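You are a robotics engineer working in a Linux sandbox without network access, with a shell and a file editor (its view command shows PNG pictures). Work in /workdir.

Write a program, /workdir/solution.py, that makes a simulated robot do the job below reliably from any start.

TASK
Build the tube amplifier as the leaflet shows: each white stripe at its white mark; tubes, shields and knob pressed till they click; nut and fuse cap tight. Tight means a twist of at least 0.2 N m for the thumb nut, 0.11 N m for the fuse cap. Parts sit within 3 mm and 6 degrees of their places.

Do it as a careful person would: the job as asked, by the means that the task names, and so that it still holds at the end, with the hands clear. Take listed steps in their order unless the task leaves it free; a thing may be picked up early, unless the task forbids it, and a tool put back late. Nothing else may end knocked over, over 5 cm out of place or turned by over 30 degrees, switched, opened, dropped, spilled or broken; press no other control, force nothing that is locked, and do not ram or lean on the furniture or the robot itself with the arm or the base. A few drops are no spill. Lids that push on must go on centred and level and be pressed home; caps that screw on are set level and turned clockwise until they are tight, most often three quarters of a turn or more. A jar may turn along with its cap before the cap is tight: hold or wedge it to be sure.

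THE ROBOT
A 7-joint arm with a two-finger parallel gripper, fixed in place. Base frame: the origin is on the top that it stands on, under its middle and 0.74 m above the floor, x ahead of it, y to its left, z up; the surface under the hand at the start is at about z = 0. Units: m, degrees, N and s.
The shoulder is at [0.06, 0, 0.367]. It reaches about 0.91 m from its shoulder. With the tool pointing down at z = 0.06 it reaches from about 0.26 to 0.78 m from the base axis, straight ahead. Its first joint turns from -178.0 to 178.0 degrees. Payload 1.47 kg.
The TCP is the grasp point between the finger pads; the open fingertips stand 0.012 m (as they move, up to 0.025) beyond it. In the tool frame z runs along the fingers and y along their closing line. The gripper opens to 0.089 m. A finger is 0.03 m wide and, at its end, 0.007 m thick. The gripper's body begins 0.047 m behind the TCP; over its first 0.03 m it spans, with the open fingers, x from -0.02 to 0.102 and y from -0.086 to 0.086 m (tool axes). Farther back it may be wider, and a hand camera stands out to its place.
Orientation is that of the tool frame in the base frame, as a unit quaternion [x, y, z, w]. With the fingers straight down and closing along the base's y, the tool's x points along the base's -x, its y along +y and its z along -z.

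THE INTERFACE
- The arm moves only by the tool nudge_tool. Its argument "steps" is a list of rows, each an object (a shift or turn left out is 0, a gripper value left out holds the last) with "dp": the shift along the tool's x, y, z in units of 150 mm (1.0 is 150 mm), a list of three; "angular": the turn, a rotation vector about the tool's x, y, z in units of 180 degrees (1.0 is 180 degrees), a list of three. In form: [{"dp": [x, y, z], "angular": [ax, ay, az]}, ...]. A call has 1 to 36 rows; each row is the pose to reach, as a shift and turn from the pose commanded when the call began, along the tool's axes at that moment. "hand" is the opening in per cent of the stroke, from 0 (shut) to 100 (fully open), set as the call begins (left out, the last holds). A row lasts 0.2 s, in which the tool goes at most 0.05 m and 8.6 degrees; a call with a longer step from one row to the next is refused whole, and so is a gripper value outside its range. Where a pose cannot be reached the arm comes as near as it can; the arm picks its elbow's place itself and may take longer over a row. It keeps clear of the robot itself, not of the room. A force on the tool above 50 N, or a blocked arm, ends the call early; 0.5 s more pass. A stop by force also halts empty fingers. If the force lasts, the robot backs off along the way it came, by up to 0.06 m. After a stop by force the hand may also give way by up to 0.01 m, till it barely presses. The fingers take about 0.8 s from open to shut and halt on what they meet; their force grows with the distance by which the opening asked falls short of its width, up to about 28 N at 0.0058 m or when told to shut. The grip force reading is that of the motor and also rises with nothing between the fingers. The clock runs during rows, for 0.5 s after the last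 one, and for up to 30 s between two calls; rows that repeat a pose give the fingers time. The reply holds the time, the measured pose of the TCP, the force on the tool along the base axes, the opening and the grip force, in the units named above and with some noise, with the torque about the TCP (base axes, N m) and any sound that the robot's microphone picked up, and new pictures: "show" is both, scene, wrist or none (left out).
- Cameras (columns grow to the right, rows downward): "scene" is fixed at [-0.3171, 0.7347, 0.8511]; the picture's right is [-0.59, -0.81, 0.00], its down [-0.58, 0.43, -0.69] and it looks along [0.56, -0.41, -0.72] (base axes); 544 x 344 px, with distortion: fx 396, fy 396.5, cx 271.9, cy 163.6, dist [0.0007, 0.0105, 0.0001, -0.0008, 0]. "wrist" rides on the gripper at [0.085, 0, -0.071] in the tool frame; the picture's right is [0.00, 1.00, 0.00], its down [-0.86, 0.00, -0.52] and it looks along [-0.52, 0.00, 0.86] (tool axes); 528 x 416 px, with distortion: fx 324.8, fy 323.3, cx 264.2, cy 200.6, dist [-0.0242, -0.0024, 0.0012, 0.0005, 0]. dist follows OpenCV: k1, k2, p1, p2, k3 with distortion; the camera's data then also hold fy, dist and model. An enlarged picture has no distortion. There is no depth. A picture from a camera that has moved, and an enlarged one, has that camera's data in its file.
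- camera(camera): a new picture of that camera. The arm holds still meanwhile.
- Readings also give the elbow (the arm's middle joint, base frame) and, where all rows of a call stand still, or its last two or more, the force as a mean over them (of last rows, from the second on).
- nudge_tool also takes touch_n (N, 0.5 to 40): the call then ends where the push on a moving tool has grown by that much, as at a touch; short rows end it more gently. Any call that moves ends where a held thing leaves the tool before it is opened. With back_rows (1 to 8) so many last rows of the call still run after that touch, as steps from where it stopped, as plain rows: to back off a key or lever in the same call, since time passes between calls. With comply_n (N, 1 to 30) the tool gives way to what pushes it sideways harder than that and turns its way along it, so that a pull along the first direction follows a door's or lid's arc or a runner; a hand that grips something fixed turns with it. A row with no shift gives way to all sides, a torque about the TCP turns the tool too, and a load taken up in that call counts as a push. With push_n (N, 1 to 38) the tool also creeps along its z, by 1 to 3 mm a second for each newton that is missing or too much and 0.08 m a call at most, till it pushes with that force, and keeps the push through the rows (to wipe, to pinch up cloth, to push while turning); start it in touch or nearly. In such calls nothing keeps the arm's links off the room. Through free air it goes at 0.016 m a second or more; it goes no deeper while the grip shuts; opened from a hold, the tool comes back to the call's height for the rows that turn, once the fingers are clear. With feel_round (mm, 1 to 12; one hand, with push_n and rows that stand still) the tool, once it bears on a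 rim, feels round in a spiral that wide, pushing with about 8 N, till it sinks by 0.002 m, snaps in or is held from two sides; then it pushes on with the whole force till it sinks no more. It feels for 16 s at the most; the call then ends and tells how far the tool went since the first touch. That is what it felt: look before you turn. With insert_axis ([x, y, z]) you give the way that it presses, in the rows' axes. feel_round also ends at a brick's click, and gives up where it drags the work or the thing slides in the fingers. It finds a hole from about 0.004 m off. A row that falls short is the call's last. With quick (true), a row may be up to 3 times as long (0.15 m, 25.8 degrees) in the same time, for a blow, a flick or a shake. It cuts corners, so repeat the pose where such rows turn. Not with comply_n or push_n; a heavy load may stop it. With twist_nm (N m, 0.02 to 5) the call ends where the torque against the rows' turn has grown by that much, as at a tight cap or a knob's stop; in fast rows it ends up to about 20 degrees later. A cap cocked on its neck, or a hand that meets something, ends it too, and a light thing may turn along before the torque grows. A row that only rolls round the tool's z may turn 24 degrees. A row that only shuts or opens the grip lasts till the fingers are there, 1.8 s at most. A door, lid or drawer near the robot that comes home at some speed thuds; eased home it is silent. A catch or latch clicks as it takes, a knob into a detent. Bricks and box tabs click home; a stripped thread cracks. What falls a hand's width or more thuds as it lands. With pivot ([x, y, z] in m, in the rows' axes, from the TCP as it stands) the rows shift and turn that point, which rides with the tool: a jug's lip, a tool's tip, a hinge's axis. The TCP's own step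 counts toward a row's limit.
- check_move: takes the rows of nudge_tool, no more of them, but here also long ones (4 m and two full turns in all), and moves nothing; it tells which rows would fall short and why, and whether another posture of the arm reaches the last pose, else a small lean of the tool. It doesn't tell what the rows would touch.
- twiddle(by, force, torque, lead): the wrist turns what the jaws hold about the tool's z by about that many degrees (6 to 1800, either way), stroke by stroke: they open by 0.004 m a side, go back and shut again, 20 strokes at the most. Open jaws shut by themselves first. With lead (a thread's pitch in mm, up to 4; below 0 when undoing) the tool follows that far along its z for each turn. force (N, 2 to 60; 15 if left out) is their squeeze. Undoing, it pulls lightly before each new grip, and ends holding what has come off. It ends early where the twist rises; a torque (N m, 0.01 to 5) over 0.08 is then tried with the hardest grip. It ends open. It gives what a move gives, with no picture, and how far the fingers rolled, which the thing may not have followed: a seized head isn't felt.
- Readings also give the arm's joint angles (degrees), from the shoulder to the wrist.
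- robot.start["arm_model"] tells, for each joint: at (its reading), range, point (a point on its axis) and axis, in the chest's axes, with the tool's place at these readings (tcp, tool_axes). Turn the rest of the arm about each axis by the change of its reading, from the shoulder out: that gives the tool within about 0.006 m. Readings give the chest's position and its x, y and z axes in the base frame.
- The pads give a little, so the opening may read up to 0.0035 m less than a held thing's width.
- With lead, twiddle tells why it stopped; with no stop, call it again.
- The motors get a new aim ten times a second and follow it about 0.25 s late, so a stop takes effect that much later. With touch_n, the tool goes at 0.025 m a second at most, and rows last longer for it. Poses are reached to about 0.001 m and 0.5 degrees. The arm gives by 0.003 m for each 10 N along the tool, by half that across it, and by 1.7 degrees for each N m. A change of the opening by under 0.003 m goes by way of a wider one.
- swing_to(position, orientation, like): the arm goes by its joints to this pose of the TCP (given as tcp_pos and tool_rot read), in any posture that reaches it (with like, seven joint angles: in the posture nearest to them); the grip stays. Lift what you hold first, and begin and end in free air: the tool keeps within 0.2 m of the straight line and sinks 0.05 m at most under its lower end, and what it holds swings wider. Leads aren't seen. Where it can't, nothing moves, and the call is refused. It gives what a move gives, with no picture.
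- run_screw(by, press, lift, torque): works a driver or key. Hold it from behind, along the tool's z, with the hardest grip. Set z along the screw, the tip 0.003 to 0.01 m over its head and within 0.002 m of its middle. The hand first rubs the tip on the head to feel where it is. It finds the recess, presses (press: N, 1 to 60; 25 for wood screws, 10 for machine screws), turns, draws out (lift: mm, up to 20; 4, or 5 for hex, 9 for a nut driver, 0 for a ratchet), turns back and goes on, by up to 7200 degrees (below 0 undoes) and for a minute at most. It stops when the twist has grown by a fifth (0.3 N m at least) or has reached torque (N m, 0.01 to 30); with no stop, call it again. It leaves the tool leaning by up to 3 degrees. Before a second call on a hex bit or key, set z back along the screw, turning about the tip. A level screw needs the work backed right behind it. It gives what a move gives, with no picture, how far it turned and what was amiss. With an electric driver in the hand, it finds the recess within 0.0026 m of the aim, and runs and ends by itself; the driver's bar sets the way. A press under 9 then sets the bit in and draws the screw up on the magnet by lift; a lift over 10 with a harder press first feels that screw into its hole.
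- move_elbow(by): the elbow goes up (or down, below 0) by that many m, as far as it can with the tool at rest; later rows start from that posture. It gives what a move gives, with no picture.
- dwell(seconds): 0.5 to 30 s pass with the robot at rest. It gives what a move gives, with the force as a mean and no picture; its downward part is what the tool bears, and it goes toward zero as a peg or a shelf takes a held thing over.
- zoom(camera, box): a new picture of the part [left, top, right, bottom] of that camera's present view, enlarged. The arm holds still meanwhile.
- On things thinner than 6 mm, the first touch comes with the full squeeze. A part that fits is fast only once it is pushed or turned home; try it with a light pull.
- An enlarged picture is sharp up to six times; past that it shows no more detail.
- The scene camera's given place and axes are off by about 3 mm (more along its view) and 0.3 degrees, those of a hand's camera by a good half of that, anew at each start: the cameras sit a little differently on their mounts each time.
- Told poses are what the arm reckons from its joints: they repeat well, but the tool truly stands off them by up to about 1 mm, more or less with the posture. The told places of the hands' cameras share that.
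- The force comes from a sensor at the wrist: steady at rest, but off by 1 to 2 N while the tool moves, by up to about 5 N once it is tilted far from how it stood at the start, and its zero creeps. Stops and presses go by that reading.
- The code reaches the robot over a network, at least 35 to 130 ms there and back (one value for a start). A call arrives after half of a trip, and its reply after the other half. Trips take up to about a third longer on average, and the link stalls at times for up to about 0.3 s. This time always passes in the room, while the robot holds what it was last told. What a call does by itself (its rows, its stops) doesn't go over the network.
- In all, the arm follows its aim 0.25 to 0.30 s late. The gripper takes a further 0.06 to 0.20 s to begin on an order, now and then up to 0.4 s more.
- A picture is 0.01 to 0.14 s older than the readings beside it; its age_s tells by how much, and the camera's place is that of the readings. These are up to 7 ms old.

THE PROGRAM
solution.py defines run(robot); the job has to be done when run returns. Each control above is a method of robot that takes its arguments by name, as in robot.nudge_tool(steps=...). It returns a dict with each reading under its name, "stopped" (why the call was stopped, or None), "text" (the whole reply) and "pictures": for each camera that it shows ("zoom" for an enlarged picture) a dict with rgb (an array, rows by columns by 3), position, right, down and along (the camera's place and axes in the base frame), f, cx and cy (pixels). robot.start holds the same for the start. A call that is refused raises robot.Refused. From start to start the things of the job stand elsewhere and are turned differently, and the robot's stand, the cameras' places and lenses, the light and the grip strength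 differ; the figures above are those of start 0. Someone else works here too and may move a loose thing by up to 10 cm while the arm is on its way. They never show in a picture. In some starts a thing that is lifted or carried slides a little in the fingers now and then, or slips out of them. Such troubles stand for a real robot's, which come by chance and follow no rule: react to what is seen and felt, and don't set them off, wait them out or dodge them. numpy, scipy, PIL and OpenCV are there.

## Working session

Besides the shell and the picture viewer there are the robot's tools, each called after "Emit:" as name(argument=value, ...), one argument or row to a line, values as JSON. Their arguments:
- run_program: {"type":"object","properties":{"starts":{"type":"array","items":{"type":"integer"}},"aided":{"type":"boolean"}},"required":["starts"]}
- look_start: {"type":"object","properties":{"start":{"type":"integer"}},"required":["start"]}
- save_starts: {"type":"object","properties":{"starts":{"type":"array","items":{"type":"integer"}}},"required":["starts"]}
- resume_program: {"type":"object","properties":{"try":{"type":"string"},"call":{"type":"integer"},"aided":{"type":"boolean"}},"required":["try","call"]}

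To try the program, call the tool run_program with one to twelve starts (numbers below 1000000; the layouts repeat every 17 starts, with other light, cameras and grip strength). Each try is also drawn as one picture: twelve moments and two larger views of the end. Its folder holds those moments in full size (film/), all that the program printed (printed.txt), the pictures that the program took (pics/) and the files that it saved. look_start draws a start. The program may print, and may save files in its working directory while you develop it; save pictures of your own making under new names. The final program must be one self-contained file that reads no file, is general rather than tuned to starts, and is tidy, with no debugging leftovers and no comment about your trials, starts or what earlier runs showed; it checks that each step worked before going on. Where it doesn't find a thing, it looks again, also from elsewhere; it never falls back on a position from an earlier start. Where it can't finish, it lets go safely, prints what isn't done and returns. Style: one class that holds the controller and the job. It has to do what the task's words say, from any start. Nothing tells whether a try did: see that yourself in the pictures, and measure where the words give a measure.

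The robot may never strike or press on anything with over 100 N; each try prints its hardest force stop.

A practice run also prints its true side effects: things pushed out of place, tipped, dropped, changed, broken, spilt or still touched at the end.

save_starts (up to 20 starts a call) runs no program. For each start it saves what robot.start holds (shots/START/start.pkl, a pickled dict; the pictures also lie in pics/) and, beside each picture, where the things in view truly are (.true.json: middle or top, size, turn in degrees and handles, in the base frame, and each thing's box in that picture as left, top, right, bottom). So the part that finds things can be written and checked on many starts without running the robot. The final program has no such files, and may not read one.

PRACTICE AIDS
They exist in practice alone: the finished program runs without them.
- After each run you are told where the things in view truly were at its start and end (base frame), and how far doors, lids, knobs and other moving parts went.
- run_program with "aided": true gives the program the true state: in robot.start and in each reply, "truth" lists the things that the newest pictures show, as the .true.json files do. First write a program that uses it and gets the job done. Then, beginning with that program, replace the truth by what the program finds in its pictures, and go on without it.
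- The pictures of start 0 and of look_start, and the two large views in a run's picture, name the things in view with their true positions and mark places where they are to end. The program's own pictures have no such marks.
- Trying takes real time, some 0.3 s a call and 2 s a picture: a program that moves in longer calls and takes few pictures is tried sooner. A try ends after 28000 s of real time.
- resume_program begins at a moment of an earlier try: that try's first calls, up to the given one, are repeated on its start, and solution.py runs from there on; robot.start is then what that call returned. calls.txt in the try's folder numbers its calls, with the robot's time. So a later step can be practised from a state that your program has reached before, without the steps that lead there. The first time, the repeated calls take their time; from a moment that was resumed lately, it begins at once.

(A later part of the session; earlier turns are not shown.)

```bash
cd /workdir; cat dev/st.py; grep -nE 'check_place|leant|met' runs/041_start243/log.txt | tail -12 | cut -c1-260; sed -n '/^816 /,/^826 /p' runs/041_start243/log.txt | cut -c1-330; ls runs/041_start250 runs/041_start250/film
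```

```text
import sys; sys.path[:0]=['/workdir','/workdir/dev']
import solution as S
from solution import *
from data import *
from mont import mont
np.set_printoptions(precision=3,suppress=True,linewidth=200)
def builder(p):
    b=AmplifierBuilder.__new__(AmplifierBuilder); vars(b).update(mistaken=[],out_of_reach=[],held=None,grip=None,tidy=True,tool=p['tool'],reply={'opening':p['opening'],'joint angles':p['q']}); vars(b).update(pickle.loads(p['state']))
    if p['held']: b.held=[t for t in b.loose if t.kind==p['held']][0]; b.grip=p['grip']
    return b
def at(P,n): return [p for p in P if p['n']==n][0]
989:knob: the fingers met something
990:822 fit3/recover/rise 9  t1176 p 186.3 -267.0 109.0 F 0.8 1.6 -0.7 Mz -0.2 o42.7 q -170 33 68 163 71 25 -165 ["out of reach, approached as far as the arm can: row 3 (row 3: the arm would meet the robot's body; short by 0.003 m and 0.0 degrees)", 'the forea
1042:867 set_aside/take/check_place zoom
1043:check_place knob [0.5352 0.618 ] like 0.78 moved [1.4 0.6 0. ] axis [ 0. -0. -1.]
1081:899 set_aside/take/check_place zoom
1082:check_place knob [0.48  0.501] like 0.68 moved [-0.2  0.8  0. ] axis [ 0.7  -0.72  0.  ]
1120:931 set_aside/take/check_place zoom
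1121:check_place knob [0.464  0.6294] like 0.69 moved [ 3.6 -7.4  0. ] axis [ 0. -0. -1.]
1141:946 set_aside/take/check_place zoom
1142:check_place knob [0.4859 0.6274] like 0.72 moved [ 2.8 -6.2  0. ] axis [ 0. -0. -1.]
1162:961 set_aside/take/check_place zoom
1163:check_place knob [0.4808 0.6278] like 0.71 moved [ 3.9 -7.7  0. ] axis [ 0. -0. -1.]
816 take/travel/swing 0  t1171 p 157.3 -263.7 139.8 F 0.5 2.0 -0.7 Mz -0.25 o42.7 q -84 3 -20 164 77 58 -164 
817 set_aside/take/travel 2  t1172 p 158.8 -264.1 79.8 F 0.6 1.3 -0.9 Mz -0.17 o42.7 q -142 25 36 158 78 41 -175 
818 set_aside/take/check_place zoom
check_place knob [0.5425 0.5691] like 0.77 moved [-0.1  0.2  0. ] axis [ 0. -0. -1.]
819 require_reach/can_follow/ask check ['every row is in reach']
820 set_aside/take/grasp 2  t1174 p 187.7 -266.2 60.0 F 0.6 1.7 -0.7 Mz -0.22 o42.7 q -161 48 55 157 72 17 -175 ['the forearm leant on something, up to 47 N', 'stopped in row 2: the arm was blocked (forearm on something ']
821 set_aside/take/grasp 11 {'touch_n': 5} t1175 p 186.1 -267.1 59.3 F 0.4 1.8 -0.9 Mz -0.22 o42.7 q -161 49 56 157 71 16 -175 ['the forearm leant on something, up to 53 N', 'hardest press of base, trunk or arm so far: 51 N', 'stopped in row 2: the arm was blocked (forearm on something ']
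knob: the fingers met something
822 fit3/recover/rise 9  t1176 p 186.3 -267.0 109.0 F 0.8 1.6 -0.7 Mz -0.2 o42.7 q -170 33 68 163 71 25 -165 ["out of reach, approached as far as the arm can: row 3 (row 3: the arm would meet the robot's body; short by 0.003 m and 0.0 degrees)", 'the forearm leant on something, up to 21 N', 'hardest press of base, trunk or arm s
823 chassis_views/look_at/travel 4 {'hand': 78.65} t1179 p 204.6 -304.7 224.5 F 0.5 1.5 -0.9 Mz -0.2 o70.1 q -127 -16 33 161 79 66 -143 ['hardest press of base, trunk or arm so far: 51 N']
824 look_at/travel/swing 0  t1185 p 392.7 -68.5 223.4 F 0.5 1.4 -0.2 Mz 0.01 o70.1 q -14 -16 2 152 1 44 108 ['hardest press of base, trunk or arm so far: 51 N']
825 chassis_views/look_at/travel 2  t1186 p 351.8 -59.7 183.2 F 0.4 0.8 -0.2 Mz 0.0 o70.1 q -13 -18 2 163 1 36 108 ['hardest press of base, trunk or arm so far: 51 N']
826 fit3/recover/chassis_views zoom
runs/041_start250:
calls.txt
film
film.png
log.txt
pics
pics.pkl
printed.txt
solution.py

runs/041_start250/film:
00_0s.png
01_27s.png
02_62s.png
03_128s.png
04_182s.png
05_256s.png
06_326s.png
07_452s.png
08_631s.png
09_792s.png
10_928s.png
11_1070s.png
```

```bash
cd /workdir; cat src/b_vision.py
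```

```text
# ---------------------------------------------------------------- pictures

def project(view, points):
    """Pixel places of points, and their depths."""
    x, y, depth = np.moveaxis(apply(view.into, points), -1, 0)
    depth = np.maximum(depth, 1e-3)
    return np.stack([x, y], -1) / depth[..., None] * view.focal + view.centre, depth


def sample(image, pixels, outside=0.):
    """The image's values at these pixel places."""
    flat = pixels.reshape(-1, 2).astype(np.float32)
    grid = np.resize(flat, (len(flat) // 1000 + 1, 1000, 2))
    values = cv2.remap(image, grid, None, cv2.INTER_LINEAR, borderValue=(outside,) * 4)
    values = values.reshape((-1,) + image.shape[2:])[:len(flat)]
    return values.reshape(pixels.shape[:-1] + image.shape[2:])


def told_frame(picture):
    frame = shift(*picture['position'])
    frame[:3, :3] = Rotation.from_matrix(
        np.column_stack([picture[key] for key in ('right', 'down', 'along')])).as_matrix()
    return frame


def make_view(picture, frame, wood):
    """A picture without distortion, taken from this frame. `wood` is the table's colour."""
    focal = np.array([picture['f'], picture.get('fy', picture['f'])])
    centre = np.array([picture['cx'], picture['cy']]) - .5
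    rgb = np.asarray(picture['rgb'], np.float32)
    seen = np.ones(rgb.shape[:2], np.float32)
    if picture.get('dist') is not None:
        matrix = np.array([[focal[0], 0, centre[0]], [0, focal[1], centre[1]], [0, 0, 1]])
        rgb, seen = (cv2.undistort(image, matrix, np.array(picture['dist'], float))
                     for image in (rgb, seen))
    red, green, blue = np.moveaxis(np.log(blur(rgb, .6) + 8), -1, 0)
    inside = cv2.erode(np.uint8(seen > .99), np.ones((5, 5)), borderValue=0)
    return Record(tone=np.float32(np.dstack([red - green, blue - green, green])), wood=wood,
                  frame=frame, into=inverse(frame), focal=focal, centre=centre,
                  size=np.array(seen.shape[::-1]), limit=np.float32(9 * inside), maps={})


def changed(record, **fields):
    return Record(**{**vars(record), **fields})


def sees(view, points):
    """Which points the view shows."""
    pixels, depths = project(view, points)
    return (.01 < depths) & (depths < sample(view.limit, pixels))


def blur(image, sigma):
    return cv2.GaussianBlur(image, (0, 0), sigma)


def mask_hand(view, tool, opening):
    """Mark the part of the view that the fingers hide."""
    tip = fingertip(opening)
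    for side in (-1, 1):
        for sections in (((0, .007), (.022, .012), (.058, .028)), ((.055, .04), (.075, .045))):
            corners = [(x, side * (opening / 2 + y), tip - back) for back, thick in sections
                       for x in (-.015, .016) for y in (-.001, thick)]
            outline = cv2.convexHull(np.int32(project(view, apply(tool, corners))[0]))
            cv2.fillConvexPoly(view.limit, outline, 0)
    view.limit = cv2.erode(view.limit, np.ones((5, 5)))


def mask_solids(view, solids):
    """The view with a note, at each pixel, of how far it sees before a solid is in the way."""
    columns, rows = np.meshgrid(*(np.arange(1.5, size, 4) for size in view.size))
    rays = np.dstack([(np.dstack([columns, rows]) - view.centre) / view.focal, 1 + 0 * rows])
    nearest = np.full(rows.shape, 9.)
    for solid in solids:
        local = solid.into @ view.frame
        half, ways = solid.half + [solid.corner, solid.corner, 0], rays @ local[:3, :3].T + 1e-9
        walls = [(side * half - local[:3, 3]) / ways for side in (-1, 1)]
        enter, leave = np.minimum(*walls).max(-1), np.maximum(*walls).min(-1)
        nearest = np.minimum(nearest, np.where((0 < enter) & (enter < leave), enter + .004, 9))
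    nearest = cv2.resize(np.float32(nearest), view.size, interpolation=cv2.INTER_NEAREST)
    return changed(view, limit=np.minimum(view.limit, nearest), maps={})


def edge_map(view, grain):
    """The view's edges as doubled directions, at a grain given in pixels, and its depth limit."""
    grain = 2 ** (max(round(2 * np.log2(grain)), -1) / 2)
    if grain not in view.maps:
        sigma = max(.7, grain / 2)
        tone = blur(view.tone, sigma)
        across, down = (cv2.Sobel(tone, -1, *order) * np.float32([2.5, 2, 1]) * sigma ** .5 / 8
                        for order in ((1, 0), (0, 1)))
        xx, yy, xy = dot(across, across), dot(down, down), dot(across, down)
        contrast = blur(xx + yy, 2 * sigma) + .035 ** 2
        edges = blur(np.dstack([xx - yy, 2 * xy]) / contrast[..., None], .8 * grain)
        view.maps = {**dict(list(view.maps.items())[-2:]),
                     grain: np.float32(np.dstack([edges, view.limit]))}
    return view.maps[grain]


# Shapes are given in millimetres. An edge sample is a row of: place, the stretch of edge that it
# stands for, and the normals of the two faces that meet there. A paint sample is a row of: place,
# normal, and how the colour differs from the table's wood (log of red and of blue over green).
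WOOD = (.2, -.37)
GREY, BRASS, RED, BROWN, BEECH, CREAM = (
    (-.14, .27), (.11, -.7), (.55, .17), (.28, .1), (.08, 0), (-.07, .16))


def spokes(count):
    """Evenly spaced directions round z, each with its tangent."""
    return turn('z', np.arange(count) * 360 / count)[:, :3, :2].swapaxes(1, 2)


def edge(start, end, first=UP, second=UP, weight=1., count=6):
    stretch = (np.array(end) - start) / count
    return [[*(start + (k + .5) * stretch), *(weight * stretch), *first, *second]
            for k in range(count)]


def ring(radius, z, first=UP, second=None, weight=1., at=(0, 0), count=16):
    """A circle where a flat face meets the round side, or else the second face."""
    return [[*(radius * out + [*at, z]), *(weight * 2 * np.pi * radius / count * along), *first,
             *(out if second is None else second)] for out, along in spokes(count)]


def flanks(radius, low, high, weight=1.):
    """The outline of a round side, for an eye toward x."""
    return [row for y in (-radius, radius) for row in edge(
        (.09 * radius, y, low), (.09 * radius, y, high), (1, 0, 0), (1, 0, 0), weight, 5)]


def drum(radius, low, high, weight=1.):
    return (ring(radius, low, -UP, weight=weight) + flanks(radius, low, high, weight)
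            + ring(radius, high, weight=weight))


def button(radius, height):
    """A drum with a groove under its bevelled top."""
    return (ring(radius, .3, -UP) + flanks(radius, .3, height - 2.6)
            + ring(radius, height - 2.6, weight=.7) + ring(radius - .3, height - 1.3, weight=.5)
            + ring(radius - 1.3, height, UP, UP, .7))


def cuboid(size_x, size_y, low, high, at=(0, 0), weight=1.):
    half, rows = np.array([size_x, size_y, 0]) / 2, []
    for out, along in spokes(4):
        first, last = ((out + side * along) * half + [*at, 0] for side in (-1, 1))
        rows += edge(first + high * UP, last + high * UP, out, UP, weight)
        rows += edge(first + low * UP, last + low * UP, out, -UP, weight / 2, 3)
        rows += edge(last + low * UP, last + high * UP, out, along, weight, 3)
    return rows


def top_paint(colour, radius, z, at=(0, 0), count=4, face=UP):
    return [[*(radius * out + [*at, z]), *face, *colour]
            for out in turn('z', 45 + np.arange(count) * 360 / count)[:, :3, 0]]


def side_paint(colour, radius, *heights):
    return [[*(radius * out + z * UP), *(out - .4 * np.array([1, 0, 0])), *colour]
            for z in heights for out in turn('z', [-35, 35])[:, :3, 0]]


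def wall_paint(colour, spots, *heights):
    """Paint on glossy walls, which show their own colour only when the thing lies on its side."""
    return [[*spot, z, *unit(np.array(spot)), -.9, *colour] for spot in spots for z in heights]


def shape(edges, paint, key, is_round=True):
    """`key` is the height of a spot on the axis near which the thing always shows edges."""
    edges, paint = np.array(edges, float), np.array(paint, float)
    edges[:, :6] /= 1000
    paint[:, :3] /= 1000
    return Record(edges=edges, paint=paint, key=key / 1000, is_round=is_round,
                  total=length(edges[:, 3:6]).sum())


def tube(glass, plate, micas, getter, base):
    edges = (drum(15.3, 13.6, 30) + flanks(glass, 39, getter[1] - 6, .4) + flanks(plate, *micas, .7)
             + flanks(9.5, 2, 13, .3) + ring(*getter, UP, -UP, 1.3))
    for z in micas:
        edges += ring(.855 * glass, z, UP, -UP, .6)
    paint = top_paint(GREY, 4, getter[1] + 3) + side_paint(GREY, 4, *np.linspace(*micas, 4)[1:3])
    return shape(edges, paint + side_paint(base, 15.4, 17, 24), 31)


def chassis_shape(taken=()):
    """The chassis without the mounts that are taken."""
    def is_free(at):
        return all(length(np.array(at) - 1000 * np.array(mount)) > 5 for mount in taken)

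    edges, paint = cuboid(269, 158.4, 49.9, 50, (.5, 0), .4), []
    for x, y in 1000 * np.array(PARTS['tall tube'].mounts + PARTS['short tube'].mounts):
        edges += cuboid(4.3, 9.3, 49.9, 50, (x, y - 25.9))[::2]
        if is_free((x, y)):
            edges += ring(16.7, 63, UP, UP, 2, (x, y))
            paint += top_paint(CREAM, 13, 63, (x, y))
    if is_free((46.8, -46.5)):
        edges += ring(8, 68.6, UP, UP, 2, (46.8, -46.5))
    size = (47, 61, 50, 104) if is_free((82.4, 35.8)) else (55, 69, 50, 108)
    edges += cuboid(*size, (82.4, 35.8), .3) + cuboid(4.3, 9.3, 49.9, 50, (105.2, -23))
    return shape(edges, paint + top_paint(GREY, 15, 50, (-52, 3)), 63, False)


def slots(radius, width, low, high):
    """Three long openings in a round side."""
    rows = []
    for face, along in spokes(3):
        ends = [radius * face + z * UP for z in (low, high)]
        for side in (-width / 2 * along, width / 2 * along):
            rows += edge(ends[0] + side + 2 * UP, ends[1] + side - 2 * UP, face, face)
        for end in ends:
            rows += edge(end - width / 4 * along, end + width / 4 * along, face, face, 3, 2)
    return rows


def leaflet_shape():
    corners = np.array([(-210, -94, 0), (210, -94, 0), (210, 48, 265), (-210, 48, 265)])
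    front = (0, -.88, .47)
    edges = [row for k in range(4) for row in edge(corners[k - 1], corners[k], front, UP, count=16)]
    paint = [[*(row[:3] + .04 * (corners.mean(0) - row[:3])), *front, *GREY] for row in edges]
    return shape(edges, paint, 0, False)


SHAPES = {
    'cover': shape(cuboid(55, 69, 0, 57.6) + ring(3.6, 58, UP, UP, 2),
                   top_paint(RED, 24, 58, count=8) + top_paint(RED, 20, 0, face=-UP)
                   + wall_paint(RED, [(28, 0), (-28, 0), (0, 35), (0, -35)], 20, 40), 58, False),
    'thumb nut': shape(drum(13.6, 3.5, 13.8) + ring(3.4, 13.8, UP, UP, count=8),
                       top_paint(BRASS, 8, 14) + top_paint(BRASS, 8, 0, face=-UP), 14),
    'fuse': shape(drum(3.1, .3, 6.8) + flanks(2.9, 7, 25) + drum(3.1, 24.9, 31.6),
                  top_paint(GREY, 0, 32, count=1) + side_paint(GREY, 2, 10, 20), 16),
    'fuse cap': shape(button(12.9, 25), top_paint(GREY, 7, 25) + side_paint(GREY, 12, 12)
                      + top_paint(GREY, 11, 0, face=-UP), 25),
    'knob': shape(button(15.7, 18.2), top_paint(BROWN, 9, 18) + side_paint(BROWN, 15, 8)
                  + top_paint(BROWN, 11, 0, face=-UP), 18),
    'tall tube': tube(17.9, 10.1, (41, 84.5), (12.7, 97.8), BROWN),
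    'short tube': tube(14.1, 6, (41.2, 56.8), (9.9, 70.4), GREY),
    'shield': shape(ring(19.9, 77.6) + ring(17, 78, UP, UP) + flanks(19.8, 0, 78, .5)
                    + ring(19.9, 0, -UP, weight=.5), top_paint(GREY, 18.4, 78, count=8)
                    + wall_paint(GREY, [(19.5, 0)], 8, 16, 24, 72), 78),
    'block': shape(cuboid(44, 44, 0, 14), top_paint(BEECH, 20, 14, count=8), 14, False),
    'holder': shape(cuboid(124, 124, 0, 18) + [row for x, y in RACKS['holder'].holes for row in
                                               ring(9.8, 18, UP, UP, 1.5, (1e3 * x, 1e3 * y), 8)],
                    top_paint(BEECH, 22, 18, count=8) + top_paint(BEECH, 72, 18), 18, False),
    'socket': shape(ring(16.7, 63, UP, UP), top_paint(CREAM, 11, 63), 63),
    'chassis': chassis_shape(),
    'leaflet': leaflet_shape(),
}
# The edges that tell a fallen part's top from its foot, or a fuse from a pair of lines.
MARKS = {kind: shape(edges, top_paint(GREY, 0, 0), 0, is_round) for kind, is_round, edges in (
    ('cover', False, ring(3.6, 58, UP, UP, 5)),
    ('thumb nut', True, ring(7.7, 0, -UP, -UP) + ring(4.4, 0, -UP, -UP)),
    ('fuse', True, [row for z in (.2, 6.8, 25.2, 31.8) for row in ring(3, z)]),
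    ('fuse cap', True, ring(9, 0, -UP, -UP)),
    ('knob', True, ring(4.7, 0, -UP, -UP) + ring(3.2, 1, -UP, -UP)),
    ('shield', False, slots(19.4, 8, 34, 66)),
)}
FUSE_END = shape(drum(3.1, 24.9, 31.6), top_paint(GREY, 0, 32, count=1), 32)
# The least edge score of a part that sits in its place, and the score of a thing in plain sight.
SEATED = {'cover': .36, 'thumb nut': .4, 'fuse': .22, 'fuse cap': .28, 'knob': .34,
          'tall tube': .22, 'short tube': .2, 'shield': .36}
PLAIN = {'holder': .85, 'block': .85, 'cover': 1., 'thumb nut': 1., 'fuse': .4, 'fuse cap': 1.,
         'knob': .85, 'tall tube': .55, 'short tube': .55, 'shield': .95}


def match(form, frames, views, grain):
    """How well the views show the shape at each of these frames: by its edges, by its colours."""
    if frames[..., 0, 0].size > 4000:
        chunks = np.array_split(frames.reshape(-1, 4, 4), frames[..., 0, 0].size // 3000 + 1)
        scores = np.hstack([match(form, chunk, views, grain) for chunk in chunks])
        return scores.reshape((2,) + frames.shape[:-2])
    stack, sums = frames.reshape(-1, 4, 4), np.zeros((4, frames[..., 0, 0].size))
    for view in views:
        pixels, depths = project(view, stack[:, :3, 3] + form.key * stack[:, :3, 2])
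        near = (np.abs(pixels - view.size / 2) < view.size / 2
                + .04 * view.focal / np.maximum(depths, .1)[:, None]).all(-1) & (depths > .04)
        if not near.any():
            continue
        poses = stack[near]
        eyes = dot(poses[:, :3, :3].swapaxes(1, 2), (view.frame - poses)[:, None, :3, 3])
        if form.is_round:
            poses = poses @ turn('z', heading(eyes))
            eyes = np.c_[length(eyes[:, :2]), 0 * eyes[:, 1], eyes[:, 2]]
        lens = np.c_[np.diag(view.focal), view.centre]
        lens = np.float32(np.vstack([lens, UP]) @ (view.into @ poses)[:, :3]).swapaxes(0, 1)
        edges = edge_map(view, grain * view.focal[0] / np.median(depths[near]))

        def facing(places, normals):
            return np.float32(eyes) @ np.float32(normals.T) > dot(places, normals)

        def look(image, places):
            x, y, depth = lens @ np.float32(np.c_[places, np.ones(len(places))].T)
            depth = np.maximum(depth, .01)
            x, y = x / depth, y / depth
            return x, y, depth, *cv2.split(cv2.remap(image, x, y, cv2.INTER_LINEAR))

        places, stretches, *normals = np.split(form.edges, 4, 1)
        x, y, depth, even, odd, limit = look(edges, places)
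        dx, dy, dz = lens[..., :3] @ np.float32(stretches.T / view.focal[0])
< truncated lines 302-341 >
...st = np.take_along_axis(trials, order, 1)
        mean = mean + (weights * best).sum(1, keepdims=True)
        spread = np.concatenate([.9 * np.sqrt(weights) * best, .4 * spread], 1)
    frames = placed(mean)[:, 0]
    return frames, match(form, frames, views, .001)


def resting_frames(kind, pose):
    """The ways in which a thing rests on a flat place, with its key spot over the origin."""
    form = SHAPES[kind]
    if pose == 'lying':
        spec, slope = PARTS[kind], 94 if kind == 'short tube' else 90
        sides = [(spec.width, 0)] + ([(spec.depth, 90)] if hasattr(spec, 'depth') else [])
        return np.vstack([shift(z=width / 2) @ turn('z', np.arange(0, 360, 10.)) @ turn('y', slope)
                          @ turn('z', roll) @ shift(z=-form.key) for width, roll in sides])
    frames = turn('z', np.arange(0, 1 if form.is_round else 180 if kind == 'cover' else 90, 9.))
    return frames @ shift(z=PARTS[kind].height) @ turn('x', 180) if pose == 'overturned' else frames


def poses_of(kind, tidy):
    """The poses in which a thing can rest outside a rack: as it is laid out, or after a fall."""
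    if tidy or kind in RACKS:
        return {'tall tube': ['lying'], 'short tube': ['standing', 'lying'],
                'fuse': []}.get(kind, ['standing'])
    return ['standing', 'lying'] + ([] if 'tube' in kind or kind == 'fuse' else ['overturned'])


def likeness(thing):
    """How well the thing was seen: about 1 where it is truly there."""
    if thing.kind == 'fuse' and thing.fallen:
        return (thing.scores[0] - .12) / .3
    return (thing.scores[0] + .2 * thing.scores[1]) / PLAIN[thing.kind]


def busy_map(view, scale):
    """How many edges lie round each pixel; `scale` is in pixels to the metre."""
    return blur(length(edge_map(view, .001 * scale)[..., :2]), .011 * scale)


def red_map(view, scale):
    """How much redder than wood the surroundings of each pixel are."""
    return blur(view.tone[..., 0] + view.tone[..., 1] - sum(view.wood), .011 * scale)


def spot_map(view, scale):
    """How much each pixel differs from all that lies 2 cm away, as a small thing does."""
    size, least = np.int32(view.size * 1000 / scale), .4
    tone = cv2.resize(blur(view.tone, .001 * scale), size) * np.float32([2.5, 2, 1])
    for x, y in 20 * turn('z', np.arange(0, 360, 10))[:, :2, 0]:
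        other = cv2.warpAffine(tone, np.float32([[1, 0, x], [0, 1, y]]), size,
                               borderMode=cv2.BORDER_REPLICATE)
        least = np.minimum(least, np.sqrt(np.einsum('ijk,ijk->ij', tone - other, tone - other)))
    return cv2.resize(cv2.dilate(least, np.ones((5, 5))), view.size)


def likeliest(places, views, count, mapping):
    """The places that stand out most in these maps of the views."""
    total, seen = 0, .2
    for view in views:
        (pixels, depths), visible = project(view, places), sees(view, places)
        if visible.any():
            image = mapping(view, view.focal[0] / np.median(depths[visible]))
            total, seen = total + visible * sample(image, pixels), seen + visible
    return np.argsort(-total / seen + np.zeros(len(places)))[:count]


def detect(kind, pose, places, views, count):
    """The likeliest things of a kind that rest on these places."""
    form, rests = SHAPES[kind], resting_frames(kind, pose)
    keys = places + apply(rests[0], [form.key * UP])
    if kind == 'fuse':
        places = places[likeliest(keys, views, 150, spot_map)]
        places = np.vstack([places + (x, y, 0) for x in (-.001, .001) for y in (-.001, .001)])
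    elif kind in PARTS:
        places = places[likeliest(keys, views, max(len(places) // 10, 25000 // len(rests)),
                                  red_map if kind == 'cover' else busy_map)]
    elif kind in RACKS:
        places = places[::3]
    frames = shift(*places.T)[:, None] @ rests
    edges, colours = match(form, frames, views, {'fuse': .0012, 'holder': .004}.get(kind, .0025))
    scores, chosen, floors = edges + .12 * colours, [], []
    while len(chosen) < count and scores.max(initial=0) > 0:
        place, rest = np.unravel_index(scores.argmax(), scores.shape)
        chosen.append(frames[place, rest])
        floors.append(places[place, 2])
        alike = (dot(rests[:, :3, 2], rests[rest, :3, 2]) > .8) | (kind == 'fuse')
        scores[np.ix_(length(places - places[place]) < .012, alike)] = 0
    if not chosen:
        return []
    grain = .001 if kind == 'fuse' else .002
    frames, scores = refine(form, np.array(chosen), views,
                            [grain, grain, 0, 0, 0, 4 * (len(rests) > 1)], (grain, grain / 2))
    return [Record(kind=kind, frame=frame, floor=floor, scores=score, fallen=False, hidden=False)
            for frame, floor, score in zip(frames, floors, scores.T)]


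def settle(thing, views):
    """The thing as the views show it, shifted and turned a little on what it rests on."""
    form = SHAPES[thing.kind]
    turning = 0 if form.is_round and abs(thing.frame[2, 2]) > .99 else 2
    frames, scores = refine(form, thing.frame[None], views, [.002, .002, 0, 0, 0, turning],
                            (.002, .001, .0005))
    return changed(thing, frame=frames[0], scores=scores[:, 0])


def find_lean(part, views):
    """The part as it leans on something, where the views clearly show that; else as it is."""
    frames, scores = refine(SHAPES[part.kind], part.frame[None], views, [.003, .003, .002, 6, 6, 4],
                            (.004, .003, .002, .001, .0005))
    leaning = changed(part, frame=frames[0], scores=scores[:, 0])
    return leaning if likeness(leaning) > max(likeness(part) + .2, .75) else part


def find_pose(part, views):
    """How a fallen part rests close to where it was seen. Its marks tell its top from its foot."""
    def worth(thing):
        if part.kind not in MARKS:
            return thing.scores[0]
        rolls = turn('z', np.arange(0, 120 if part.kind == 'shield' else 1, 4.))
        marks = match(MARKS[part.kind], thing.frame @ rolls, views, .0005)[0].max()
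        hidden = thing.frame[2, 2] * (-1 if part.kind == 'cover' else 1) > .7
        return thing.scores[0] + (marks if part.kind == 'fuse' else marks - .25 * (not hidden))

    height = PARTS[part.kind].height
    ticks = np.arange(-.6 * height - .014, .6 * height + .015, .004)
    places = [(*(middle(part)[:2] + (x, y)), part.floor) for x in ticks for y in ticks]
    frames = [thing.frame for pose in poses_of(part.kind, False)
              for thing in detect(part.kind, pose, np.array(places), views, 4)] + [part.frame]
    if part.kind in MARKS:
        frames += [frame @ shift(z=height) @ turn('x', 180) for frame in frames
                   if part.kind != 'fuse' or not is_upright(frame)]
    return max((settle(changed(part, frame=frame), views) for frame in frames), key=worth)


def find_grip(kind, tool, grip, view):
    """How a part sits between the pads, as it may have slid from `grip`."""
    x, z, pitch = map(np.ravel, np.meshgrid(np.linspace(-.01, .01, 41), np.linspace(-.008, .02, 57),
                                            np.linspace(-8, 8, 11)))
    grips, slide = shift(x, 0, z) @ turn('y', pitch) @ grip, np.hypot(x, z)
    edges, _ = match(SHAPES[kind], tool @ grips, [view], .0005)
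    doubt = np.minimum(15 * slide, .03) + slide + .00035 * np.abs(pitch) / PARTS[kind].height
    return grips[np.argmax(edges - doubt)]


def find_stripe(thing, views):
    """The turn about its axis that brings the thing's x to its white stripe, and the contrast."""
    yaws = np.arange(360.)
    outward = turn('z', yaws)[:, None, :3, 0]
    if thing.kind == 'knob':
        places, normals = outward * np.linspace(.008, .013, 6)[:, None] + .018 * UP, UP
    else:
        places, normals = outward * .0156 + np.linspace(.017, .029, 6)[:, None] * UP, outward
    places, normals = apply(thing.frame, places), normals @ thing.frame[:3, :3].T
    total, weight = 0, .3
    for view in views:
        light = sample(view.tone[..., 2], project(view, places)[0])
        light = np.mean([np.roll(light, step, 0) for step in range(-4, 5)], 0)
        facing = dot(unit(view.frame[:3, 3] - places), normals)
        facing = np.clip(facing - .1, 0, 1) * sees(view, places)
        facing = np.minimum(np.roll(facing, 14, 0), np.roll(facing, -14, 0))
        beside = np.maximum(np.roll(light, 17, 0), np.roll(light, -17, 0))
        total, weight = total + (facing * (light - beside)).sum(1), weight + facing.sum(1)
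    contrast = np.roll(total / weight, 180 - np.argmax(total / weight))
    peak = np.maximum(contrast - contrast.max() / 2, 0)[165:196]
    yaw = np.argmax(total / weight) + np.average(np.arange(-15, 16), weights=peak + 1e-9)
    return wrap(yaw), contrast.max()


def find_seat(part, views, play):
    """Where the views show a mounted part, up to `play` over or under its frame, and the score."""
    ticks = np.linspace(-.0015, .0015, 7)
    offsets = np.array(list(itertools.product(ticks, ticks, np.arange(-play, play + 1e-4, .001))))
    frames = moved(part.frame, offsets)
    edges, _ = match(FUSE_END if part.kind == 'fuse' else SHAPES[part.kind], frames, views, .0006)
    return frames[np.argmax(edges - .045 / play * length(offsets))], edges.max()


def judge_seat(part, view):
    """Whether the view shows the part within 3 mm of its frame, and how far it is turned from it.

    The turn is None where the part has a stripe that the view does not show.
    """
    frame, score = find_seat(part, [view], .003)
    yaw, contrast = 0, 1
    if hasattr(PARTS[part.kind], 'mark'):
        yaw, contrast = find_stripe(changed(part, frame=frame), [view])
    return score > SEATED[part.kind], yaw if contrast > .3 else None


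def best_fit(form, frames, views, grain):
    """The best of many frames for a large thing that stands on the table, and its edge score."""
    frames = frames.reshape(-1, 4, 4)
    edges, colours = match(form, frames, views, grain)
    frames, scores = refine(form, frames[np.argsort(-edges - .1 * colours)[:12]], views,
                            [grain, grain, 0, 0, 0, 1.5], (grain, grain / 2, .002))
    return frames[scores[0].argmax()], scores[0].max()


def find_chassis(views):
    """Search all round the robot for sockets, and fit the chassis to them."""
    ticks, views = np.arange(-.6, .6, .005), [mask_solids(view, STAND) for view in views]
    places = np.array([(x, y, 0) for x in ticks for y in ticks if .1 < np.hypot(x, y) < .6])
    sockets = np.array([thing.frame for thing in detect('socket', 'standing', places, views, 24)])
    mounts = np.array(PARTS['tall tube'].mounts + PARTS['short tube'].mounts)
    poses = turn('z', np.arange(0, 360, 3.))[:, None] @ shift(*-mounts.T)
    return best_fit(SHAPES['chassis'], sockets[:, None, None] @ poses, views, .004)


def follow_chassis(chassis, form, views):
    """Where the chassis stands now, close to where it stood or else farther off, and the score."""
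    (frame,), ((score,), _) = refine(form, chassis[None], views, [.002, .002, 0, 0, 0, 1],
                                     (.002, .001, .0005))
    if score > .35:
        return frame, score
    ticks = np.arange(-.1, .101, .007)
    places = shift(*np.meshgrid(ticks, ticks))[..., None, :, :]
    return best_fit(form, chassis @ places @ turn('z', np.arange(-24, 25, 3)), views, .004)


def find_leaflet(views, table):
    ticks = np.arange(-.2, .2, .01)
    places = shift(*np.meshgrid(ticks, .25 + ticks / 2))[..., None, :, :]
    frames = table @ places @ turn('z', np.arange(-12, 13, 2))
    return best_fit(SHAPES['leaflet'], frames, views, .008)


def camera_correction(views, chassis):
    """How the hand camera truly sits on its mount, from views of the chassis at rest.

    Returns that as a frame in the camera's told axes, and the frame of the chassis.
    """
    rows = [np.c_[np.zeros((6, 2)), np.diag([1 / .003] * 3 + [1 / .003] * 3), np.zeros(6)]]
    spot, yaws = shift(-.05, 0, .06), []
    for view in views:
        if not sees(view, apply(chassis @ spot, [(-.04, 0, 0), (.04, 0, 0), (0, .04, 0)])).all():
            continue
        (frame,), (edges, _) = refine(SHAPES['chassis'], chassis[None], [view],
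                                      [.004, .004, .002, 0, 0, 1], (.003, .0015, .0007, .0004))
        if edges > .5:
            seen, axes = (view.into @ frame @ spot)[:3, 3], view.into[:3, :3]
            weight = (np.eye(3) - .75 * np.outer(unit(seen), unit(seen))) / (.001 * seen[2])
            rows.append(weight @ np.c_[axes[:, :2], -np.eye(3), np.cross(np.eye(3), seen),
                                       axes @ ((frame - chassis) @ spot)[:3, 3]])
            yaws.append(heading((inverse(chassis) @ frame)[:3, 0]))
    if len(yaws) < 3:
        raise RuntimeError('the chassis is not seen well enough')
    rows = np.vstack(rows)
    fit = np.linalg.lstsq(rows[:, :-1], rows[:, -1], rcond=None)[0]
    return (shift(*fit[2:5]) @ spin(fit[5:]),
            shift(*fit[:2]) @ chassis @ spot @ turn('z', np.median(yaws)) @ inverse(spot))


def wood_colour(view, table):
    """The colour that the camera gives to the table top."""
    ticks = np.arange(-.45, .45, .01)
    places = apply(table, [(x, y / 2, 0) for x in ticks for y in ticks])
    colours = sample(view.tone, project(view, places[sees(view, places)])[0])[:, :2]
    return np.median(colours[colours[:, 1] <= np.median(colours[:, 1])], 0)


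def blocked(point, eyes, solids):
    """From which of the eyes the point is hidden."""
    steps, ways = np.geomspace(.002, .3, 36)[:, None, None], eyes - point
    rays = point + np.minimum(steps, length(ways)[:, None] - .03) * unit(ways)
    return np.any([distance(rays, solid) < -.0005 for solid in solids], (0, 1))


def find_table(views, chassis):
    """The frame of the table top, which carries the chassis near its middle."""
    step = .005
    ticks = np.arange(-120, 121) * step
    grid = np.stack([*np.meshgrid(ticks, ticks), np.zeros((len(ticks),) * 2)], -1)
    warmth = [blur(np.exp(view.tone[..., 2]) * (view.tone[..., 0] - 2 * view.tone[..., 1]), 1)
              for view in views]
    best = (-np.inf, None)
    for yaw in range(-36, 37):
        frame, profiles = chassis @ turn('z', yaw), np.zeros((2, len(ticks) - 4))
        for view, image in zip(views, warmth):
            top = sample(image, project(view, apply(frame, grid))[0], np.nan)
            for profile, part in zip(profiles, (top, top.T)):
                profile += np.nan_to_num(part[:, :-4] - part[:, 4:]).clip(-30, 30).sum(0)
        score, middle = 0, []
        for profile, size in zip(profiles, TABLE):
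            span = round(size / step)
            centres = ticks[2:-2 - span] + size / 2
            fit = np.where(np.abs(centres) < .1, profile[span:] - profile[:-span], -np.inf)
            score += fit.max()
            middle.append(centres[fit.argmax()])
        best = max(best, (score, frame @ shift(*middle)), key=lambda entry: entry[0])
    return best[1]
```

```bash
cd /workdir; cat dev/data.py | head -60; cat dev/mont.py; sed -n '1100,1185p' runs/041_start243/log.txt | cut -c1-200 | grep -vE 'check_move|ask check' | head -70
```

```text
import pickle,glob,cv2,numpy as np,json,os,sys
def run_pics(name):
    run=glob.glob('/workdir/runs/%s*'%name)[0]
    P=pickle.load(open(run+'/pics.pkl','rb'))
    fs=sorted([f for f in glob.glob(run+'/pics/*.png') if not os.path.basename(f).startswith('000')],key=lambda f:int(os.path.basename(f).split('_')[0]))
    assert len(fs)==len(P),(len(fs),len(P))
    for p,f in zip(P,fs): p['file']=f; p['run']=os.path.basename(run)
    return P
def picture(p): return {**p['pic'],'rgb':cv2.imread(p['file'])[...,::-1].copy()}
def allpics(pattern='016_*'):
    return [p for r in sorted(glob.glob('/workdir/runs/'+pattern)) if os.path.exists(r+'/pics.pkl') for p in run_pics(os.path.basename(r))]
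def overlay(S,view,form,frame,gam=.6,im=None,col=(0,255,0)):
    if im is None:
        rgb=np.exp(view.tone[...,2:]+np.dstack([view.tone[...,0],0*view.limit,view.tone[...,1]]))-8; im=(255*(rgb/np.percentile(rgb,99.5)).clip(0,1)**gam).astype(np.uint8)[...,::-1].copy()
        im[view.limit<.01]//=2; im[...,0][view.limit<.01]+=60
    if form is None: return im
    e=S.apply(S.inverse(frame),[view.frame[:3,3]])[0]
    if form.is_round: frame=frame@S.turn('z',S.heading(e)); e=S.apply(S.inverse(frame),[view.frame[:3,3]])[0]
    p,t,n1,n2=np.split(form.edges,4,1); ok=(S.dot(e-p,n1)>0)|(S.dot(e-p,n2)>0); t=S.unit(t)*.0008
    a=S.project(view,S.apply(frame,p-t))[0]; b=S.project(view,S.apply(frame,p+t))[0]
    for u,v in zip(a[ok],b[ok]):
        if np.abs(u).max()<5000: cv2.line(im,tuple(np.int32(u*16)),tuple(np.int32(v*16)),col,1,cv2.LINE_AA,4)
    return im
_wood={}
def view_of(S,p,P,calibrated=True,hand=True):
    if p['run'] not in _wood and 'mount' in p: _wood[p['run']]=pickle.loads([x for x in P if x['run']==p['run']][-1]['state'])['wood']
    if p['run'] not in _wood:
        q=[x for x in P if x['run']==p['run'] and x['camera']=='wrist'][0]; v=S.make_view(picture(q),S.told_frame(q['pic']),(0,0)); st=pickle.loads(q['state'])
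        g=S.apply(st['table'],[[x,y,0] for x in np.arange(-.45,.45,.01) for y in np.arange(-.2,.2,.01)])
        c=S.sample(v.tone,S.project(v,g)[0],np.nan); c=c[np.isfinite(c[:,0])]; c=c[c[:,1]<np.percentile(c[:,1],50)]; _wood[p['run']]=np.median(c,0)[:2]
    cal=pickle.load(open('/workdir/dev/cal.pkl','rb')).get(p['run']) if calibrated and p['camera']=='wrist' else None
    F=S.told_frame(p['pic'])
    if p['camera']=='wrist': F=p['tool']@(p['mount'] if 'mount' in p else S.shift(.085,0,-.071)@S.turn('y',-31.17)@S.turn('z',90)@(cal[0] if cal else np.eye(4)))
    v=S.make_view(picture(p),F,_wood[p['run']])
    if p['camera']=='wrist' and hand: S.mask_hand(v,p['tool'],p['opening'])
    return v

def subject_truth(S,p,v,k=None):
    k=k or p['subject']; c=[t for t in p['truth'] if S.KIND.get(t['name'])==k]
    if not c: return None
    if p['held']: return min(c,key=lambda t:S.length(t['centre']-p['tool'][:3,3]))
    return min(c,key=lambda t:S.length(S.project(v,[t['centre']])[0][0]-v.size/2))
import cv2,glob,sys,numpy as np,os
GAM=float(os.environ.get("G",1))
def mont(fs,out='/workdir/pics/a.png',cols=3,scale=1.0,labels=None):
    ims=[cv2.imread(f) if isinstance(f,str) else np.ascontiguousarray(f) for f in fs]
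    H=max(i.shape[0] for i in ims);W=max(i.shape[1] for i in ims)
    o=[]
    for k,(f,i) in enumerate(zip(fs,ims)):
        i=cv2.copyMakeBorder(i,0,H-i.shape[0],0,W-i.shape[1],0)
        if GAM!=1: i=(255*(i/255.)**GAM).astype(np.uint8)
        if scale!=1: i=cv2.resize(i,None,fx=scale,fy=scale,interpolation=cv2.INTER_AREA)
        t=labels[k] if labels else (os.path.basename(f)[:-4] if isinstance(f,str) else '')
        cv2.putText(i,str(t),(3,14),0,0.45,(0,255,255),1); o.append(i)
    while len(o)%cols:o.append(o[0]*0)
    cv2.imwrite(out,np.vstack([np.hstack(o[i:i+cols]) for i in range(0,len(o),cols)]))
if __name__=='__main__':
    run=glob.glob('/workdir/runs/%s*'%sys.argv[1])[0]
    ids=[]
    for t in sys.argv[2].split(','):
        if '-' in t: a,b=t.split('-'); ids+=range(int(a),int(b)+1)
        else: ids.append(int(t))
    fs=[f for i in ids for f in sorted(glob.glob(run+'/pics/%03d_*.png'%i))]
    mont(fs,cols=int(sys.argv[3]) if len(sys.argv)>3 else 3,scale=float(sys.argv[4]) if len(sys.argv)>4 else 1)
916 measure/look_at/travel 2 {'hand': 78.65} t1314 p 209.0 316.6 139.8 F 0.5 1.6 -0.4 Mz -0.2 o70.1 q 87 19 5 139 -58 66 158 ['hardest press of base, trunk or arm so far: 51 N']
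917 look_at/travel/swing 0  t1316 p 238.5 306.7 140.2 F 0.5 0.7 -0.2 Mz 0.02 o70.1 q 56 1 4 153 0 27 75 ['hardest press of base, trunk or arm so far: 51 N']
918 measure/look_at/travel 2  t1318 p 238.4 307.2 99.5 F 0.1 1.0 0.3 Mz 0.02 o70.1 q 56 9 4 153 -3 18 77 ['hardest press of base, trunk or arm so far: 51 N']
919 locate/inspect/measure zoom
920 measure/look_at/travel 1 {'hand': 78.65} t1319 p 238.0 306.8 100.9 F 0.5 1.1 0.0 Mz 0.02 o70.1 q 56 9 4 153 -3 18 77 ['hardest press of base, trunk or arm so far: 51 N']
921 look_at/travel/swing 0  t1322 p 219.7 327.3 99.8 F 0.6 0.7 0.1 Mz 0.01 o70.1 q 61 10 3 151 -2 19 -40 ['hardest press of base, trunk or arm so far: 51 N']
922 locate/inspect/measure zoom
923 measure/look_at/travel 1 {'hand': 78.65} t1323 p 219.8 327.3 99.9 F 0.4 0.6 0.1 Mz 0.02 o70.1 q 61 10 3 151 -2 19 -39 ['hardest press of base, trunk or arm so far: 51 N']
924 look_at/travel/swing 0  t1326 p 209.2 304.6 99.6 F 0.3 1.0 -0.1 Mz 0.02 o70.1 q 58 7 5 156 -2 17 -145 ['hardest press of base, trunk or arm so far: 51 N']
925 locate/inspect/measure zoom
measure knob [0.6828 0.7797] like 0.99 moved [ 0.1 -0.2 18. ] axis [ 0. -0. -1.]
  truth knob True tilt 180 mine 180 err [0.2 0.7 0. ]
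===== knob [0.2232 0.3117 0.018 ] overturned
plan stand knob None
plan lay knob 2.4/125
928 set_aside/take/travel 1 {'hand': 48.31} t1330 p 209.3 304.8 99.7 F 0.4 1.1 -0.3 Mz 0.02 o43.2 q 59 7 5 156 -2 17 -145 ['hardest press of base, trunk or arm so far: 51 N']
929 take/travel/swing 0  t1334 p 194.7 390.7 99.7 F 0.5 1.2 -0.4 Mz -0.1 o43.2 q 84 50 0 90 -21 92 -17 ['hardest press of base, trunk or arm so far: 51 N']
930 set_aside/take/travel 1  t1334 p 194.4 391.6 79.9 F 0.5 1.1 -0.4 Mz -0.09 o43.2 q 84 53 0 89 -21 90 -16 ['hardest press of base, trunk or arm so far: 51 N']
931 set_aside/take/check_place zoom
check_place knob [0.464  0.6294] like 0.69 moved [ 3.6 -7.4  0. ] axis [ 0. -0. -1.]
932 measure/look_at/travel 1 {'hand': 78.65} t1336 p 194.5 390.4 99.5 F 0.5 1.3 -0.1 Mz -0.09 o70.1 q 84 50 0 90 -21 92 -16 ['hardest press of base, trunk or arm so far: 51 N']
933 look_at/travel/swing 0  t1339 p 219.8 327.3 100.3 F 0.5 0.6 -0.3 Mz 0.02 o70.1 q 61 10 2 151 -1 19 -40 ['hardest press of base, trunk or arm so far: 51 N']
934 locate/inspect/measure zoom
935 measure/look_at/travel 1 {'hand': 78.65} t1340 p 219.8 327.4 100.3 F 0.5 0.8 -0.2 Mz 0.02 o70.1 q 61 10 2 151 -1 19 -40 ['hardest press of base, trunk or arm so far: 51 N']
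936 look_at/travel/swing 0  t1343 p 208.5 303.6 100.0 F 0.9 0.7 -0.3 Mz 0.02 o70.1 q 58 7 5 156 -3 17 -144 ['hardest press of base, trunk or arm so far: 51 N']
937 locate/inspect/measure zoom
938 measure/look_at/travel 1 {'hand': 78.65} t1344 p 208.7 303.7 100.0 F 0.4 0.4 -0.1 Mz 0.02 o70.1 q 58 7 5 156 -3 17 -144 ['hardest press of base, trunk or arm so far: 51 N']
939 look_at/travel/swing 0  t1349 p 236.2 303.3 100.5 F 0.6 0.5 -0.2 Mz 0.02 o70.1 q 59 8 0 154 0 18 90 ['hardest press of base, trunk or arm so far: 51 N']
940 locate/inspect/measure zoom
measure knob [0.6751 0.6333] like 0.94 moved [-0.1 -0.1  0. ] axis [ 0. -0. -1.]
  truth knob True tilt 180 mine 180 err [0.1 0.6 0. ]
===== knob [0.2231 0.3116 0.018 ] overturned
plan stand knob None
plan lay knob 2.4/125
943 set_aside/take/travel 1 {'hand': 48.31} t1354 p 236.2 303.2 100.4 F 0.4 0.7 -0.3 Mz 0.02 o43.2 q 59 8 0 154 0 18 90 ['hardest press of base, trunk or arm so far: 51 N']
944 take/travel/swing 0  t1357 p 193.9 390.4 100.1 F 0.3 1.0 -0.7 Mz -0.06 o43.2 q 84 50 0 90 -21 92 -17 ['hardest press of base, trunk or arm so far: 51 N']
945 set_aside/take/travel 1  t1358 p 194.2 391.0 80.4 F 0.7 1.0 -0.9 Mz -0.11 o43.2 q 84 52 0 89 -21 90 -16 ['hardest press of base, trunk or arm so far: 51 N']
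946 set_aside/take/check_place zoom
check_place knob [0.4859 0.6274] like 0.72 moved [ 2.8 -6.2  0. ] axis [ 0. -0. -1.]
947 measure/look_at/travel 1 {'hand': 78.65} t1360 p 194.5 390.6 99.6 F 0.5 0.6 -0.4 Mz -0.07 o70.1 q 84 50 0 90 -22 91 -16 ['hardest press of base, trunk or arm so far: 51 N']
948 look_at/travel/swing 0  t1362 p 219.8 327.2 99.7 F 0.8 0.8 0.0 Mz 0.02 o70.1 q 61 10 3 151 -1 19 -40 ['hardest press of base, trunk or arm so far: 51 N']
949 locate/inspect/measure zoom
950 measure/look_at/travel 1 {'hand': 78.65} t1363 p 219.9 327.3 99.7 F 0.6 0.7 -0.1 Mz 0.02 o70.1 q 61 10 3 151 -1 19 -40 ['hardest press of base, trunk or arm so far: 51 N']
951 look_at/travel/swing 0  t1366 p 208.9 304.6 100.2 F 0.6 0.4 -0.6 Mz 0.02 o70.1 q 62 7 2 156 -1 17 -145 ['hardest press of base, trunk or arm so far: 51 N']
952 locate/inspect/measure zoom
953 measure/look_at/travel 1 {'hand': 78.65} t1367 p 209.0 304.7 100.2 F 0.5 0.5 -0.6 Mz 0.02 o70.1 q 62 7 2 156 -1 17 -145 ['hardest press of base, trunk or arm so far: 51 N']
954 look_at/travel/swing 0  t1372 p 236.0 302.8 100.1 F 0.5 1.0 -0.4 Mz 0.02 o70.1 q 61 8 -1 154 1 18 90 ['hardest press of base, trunk or arm so far: 51 N']
955 locate/inspect/measure zoom
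measure knob [0.681  0.5937] like 0.94 moved [-0.1  0.   0. ] axis [ 0. -0. -1.]
  truth knob True tilt 180 mine 180 err [-0.1  0.6  0. ]
===== knob [0.2229 0.3116 0.018 ] overturned
plan stand knob None
plan lay knob 2.4/125
958 set_aside/take/travel 1 {'hand': 48.31} t1378 p 236.0 302.8 100.1 F 0.4 1.0 -0.1 Mz 0.02 o43.2 q 61 8 -1 154 1 18 89 ['hardest press of base, trunk or arm so far: 51 N']
959 take/travel/swing 0  t1380 p 194.0 391.1 100.1 F 0.8 1.2 -0.5 Mz -0.13 o43.2 q 84 50 0 90 -22 92 -17 ['hardest press of base, trunk or arm so far: 51 N']
960 set_aside/take/travel 1  t1381 p 194.3 391.1 79.9 F 0.8 0.8 -0.5 Mz -0.12 o43.2 q 83 53 0 89 -21 90 -16 ['hardest press of base, trunk or arm so far: 51 N']
961 set_aside/take/check_place zoom
check_place knob [0.4808 0.6278] like 0.71 moved [ 3.9 -7.7  0. ] axis [ 0. -0. -1.]
962 measure/look_at/travel 1 {'hand': 78.65} t1383 p 194.4 390.3 100.3 F 0.6 1.4 -0.4 Mz -0.11 o70.1 q 83 50 1 90 -21 92 -16 ['hardest press of base, trunk or arm so far: 51 N']
963 look_at/travel/swing 0  t1385 p 220.1 326.5 100.1 F 0.4 1.3 -0.6 Mz 0.02 o70.1 q 61 10 3 151 -1 19 -40 ['hardest press of base, trunk or arm so far: 51 N']
964 locate/inspect/measure zoom
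965 measure/look_at/travel 1 {'hand': 78.65} t1386 p 220.1 326.8 99.9 F 0.3 0.9 -0.6 Mz 0.02 o70.1 q 61 10 2 151 -1 19 -40 ['hardest press of base, trunk or arm so far: 51 N']
966 look_at/travel/swing 0  t1389 p 208.9 304.0 99.8 F 0.5 0.9 -0.3 Mz 0.02 o70.1 q 60 7 4 156 -2 17 -145 ['hardest press of base, trunk or arm so far: 51 N']
967 locate/inspect/measure zoom
968 measure/look_at/travel 1 {'hand': 78.65} t1390 p 209.0 304.1 99.8 F 0.7 0.6 -0.6 Mz 0.02 o70.1 q 60 7 4 156 -2 17 -144 ['hardest press of base, trunk or arm so far: 51 N']
969 look_at/travel/swing 0  t1396 p 236.3 303.1 99.7 F 0.2 0.5 -0.1 Mz 0.02 o70.1 q 60 9 0 154 0 18 90 ['hardest press of base, trunk or arm so far: 51 N']
970 locate/inspect/measure zoom
measure knob [0.678  0.6154] like 0.94 moved [ 0.1 -0.   0. ] axis [ 0. -0. -1.]
  truth knob True tilt 180 mine 180 err [0.1 0.6 0. ]
===== knob [0.2231 0.3116 0.018 ] overturned
```

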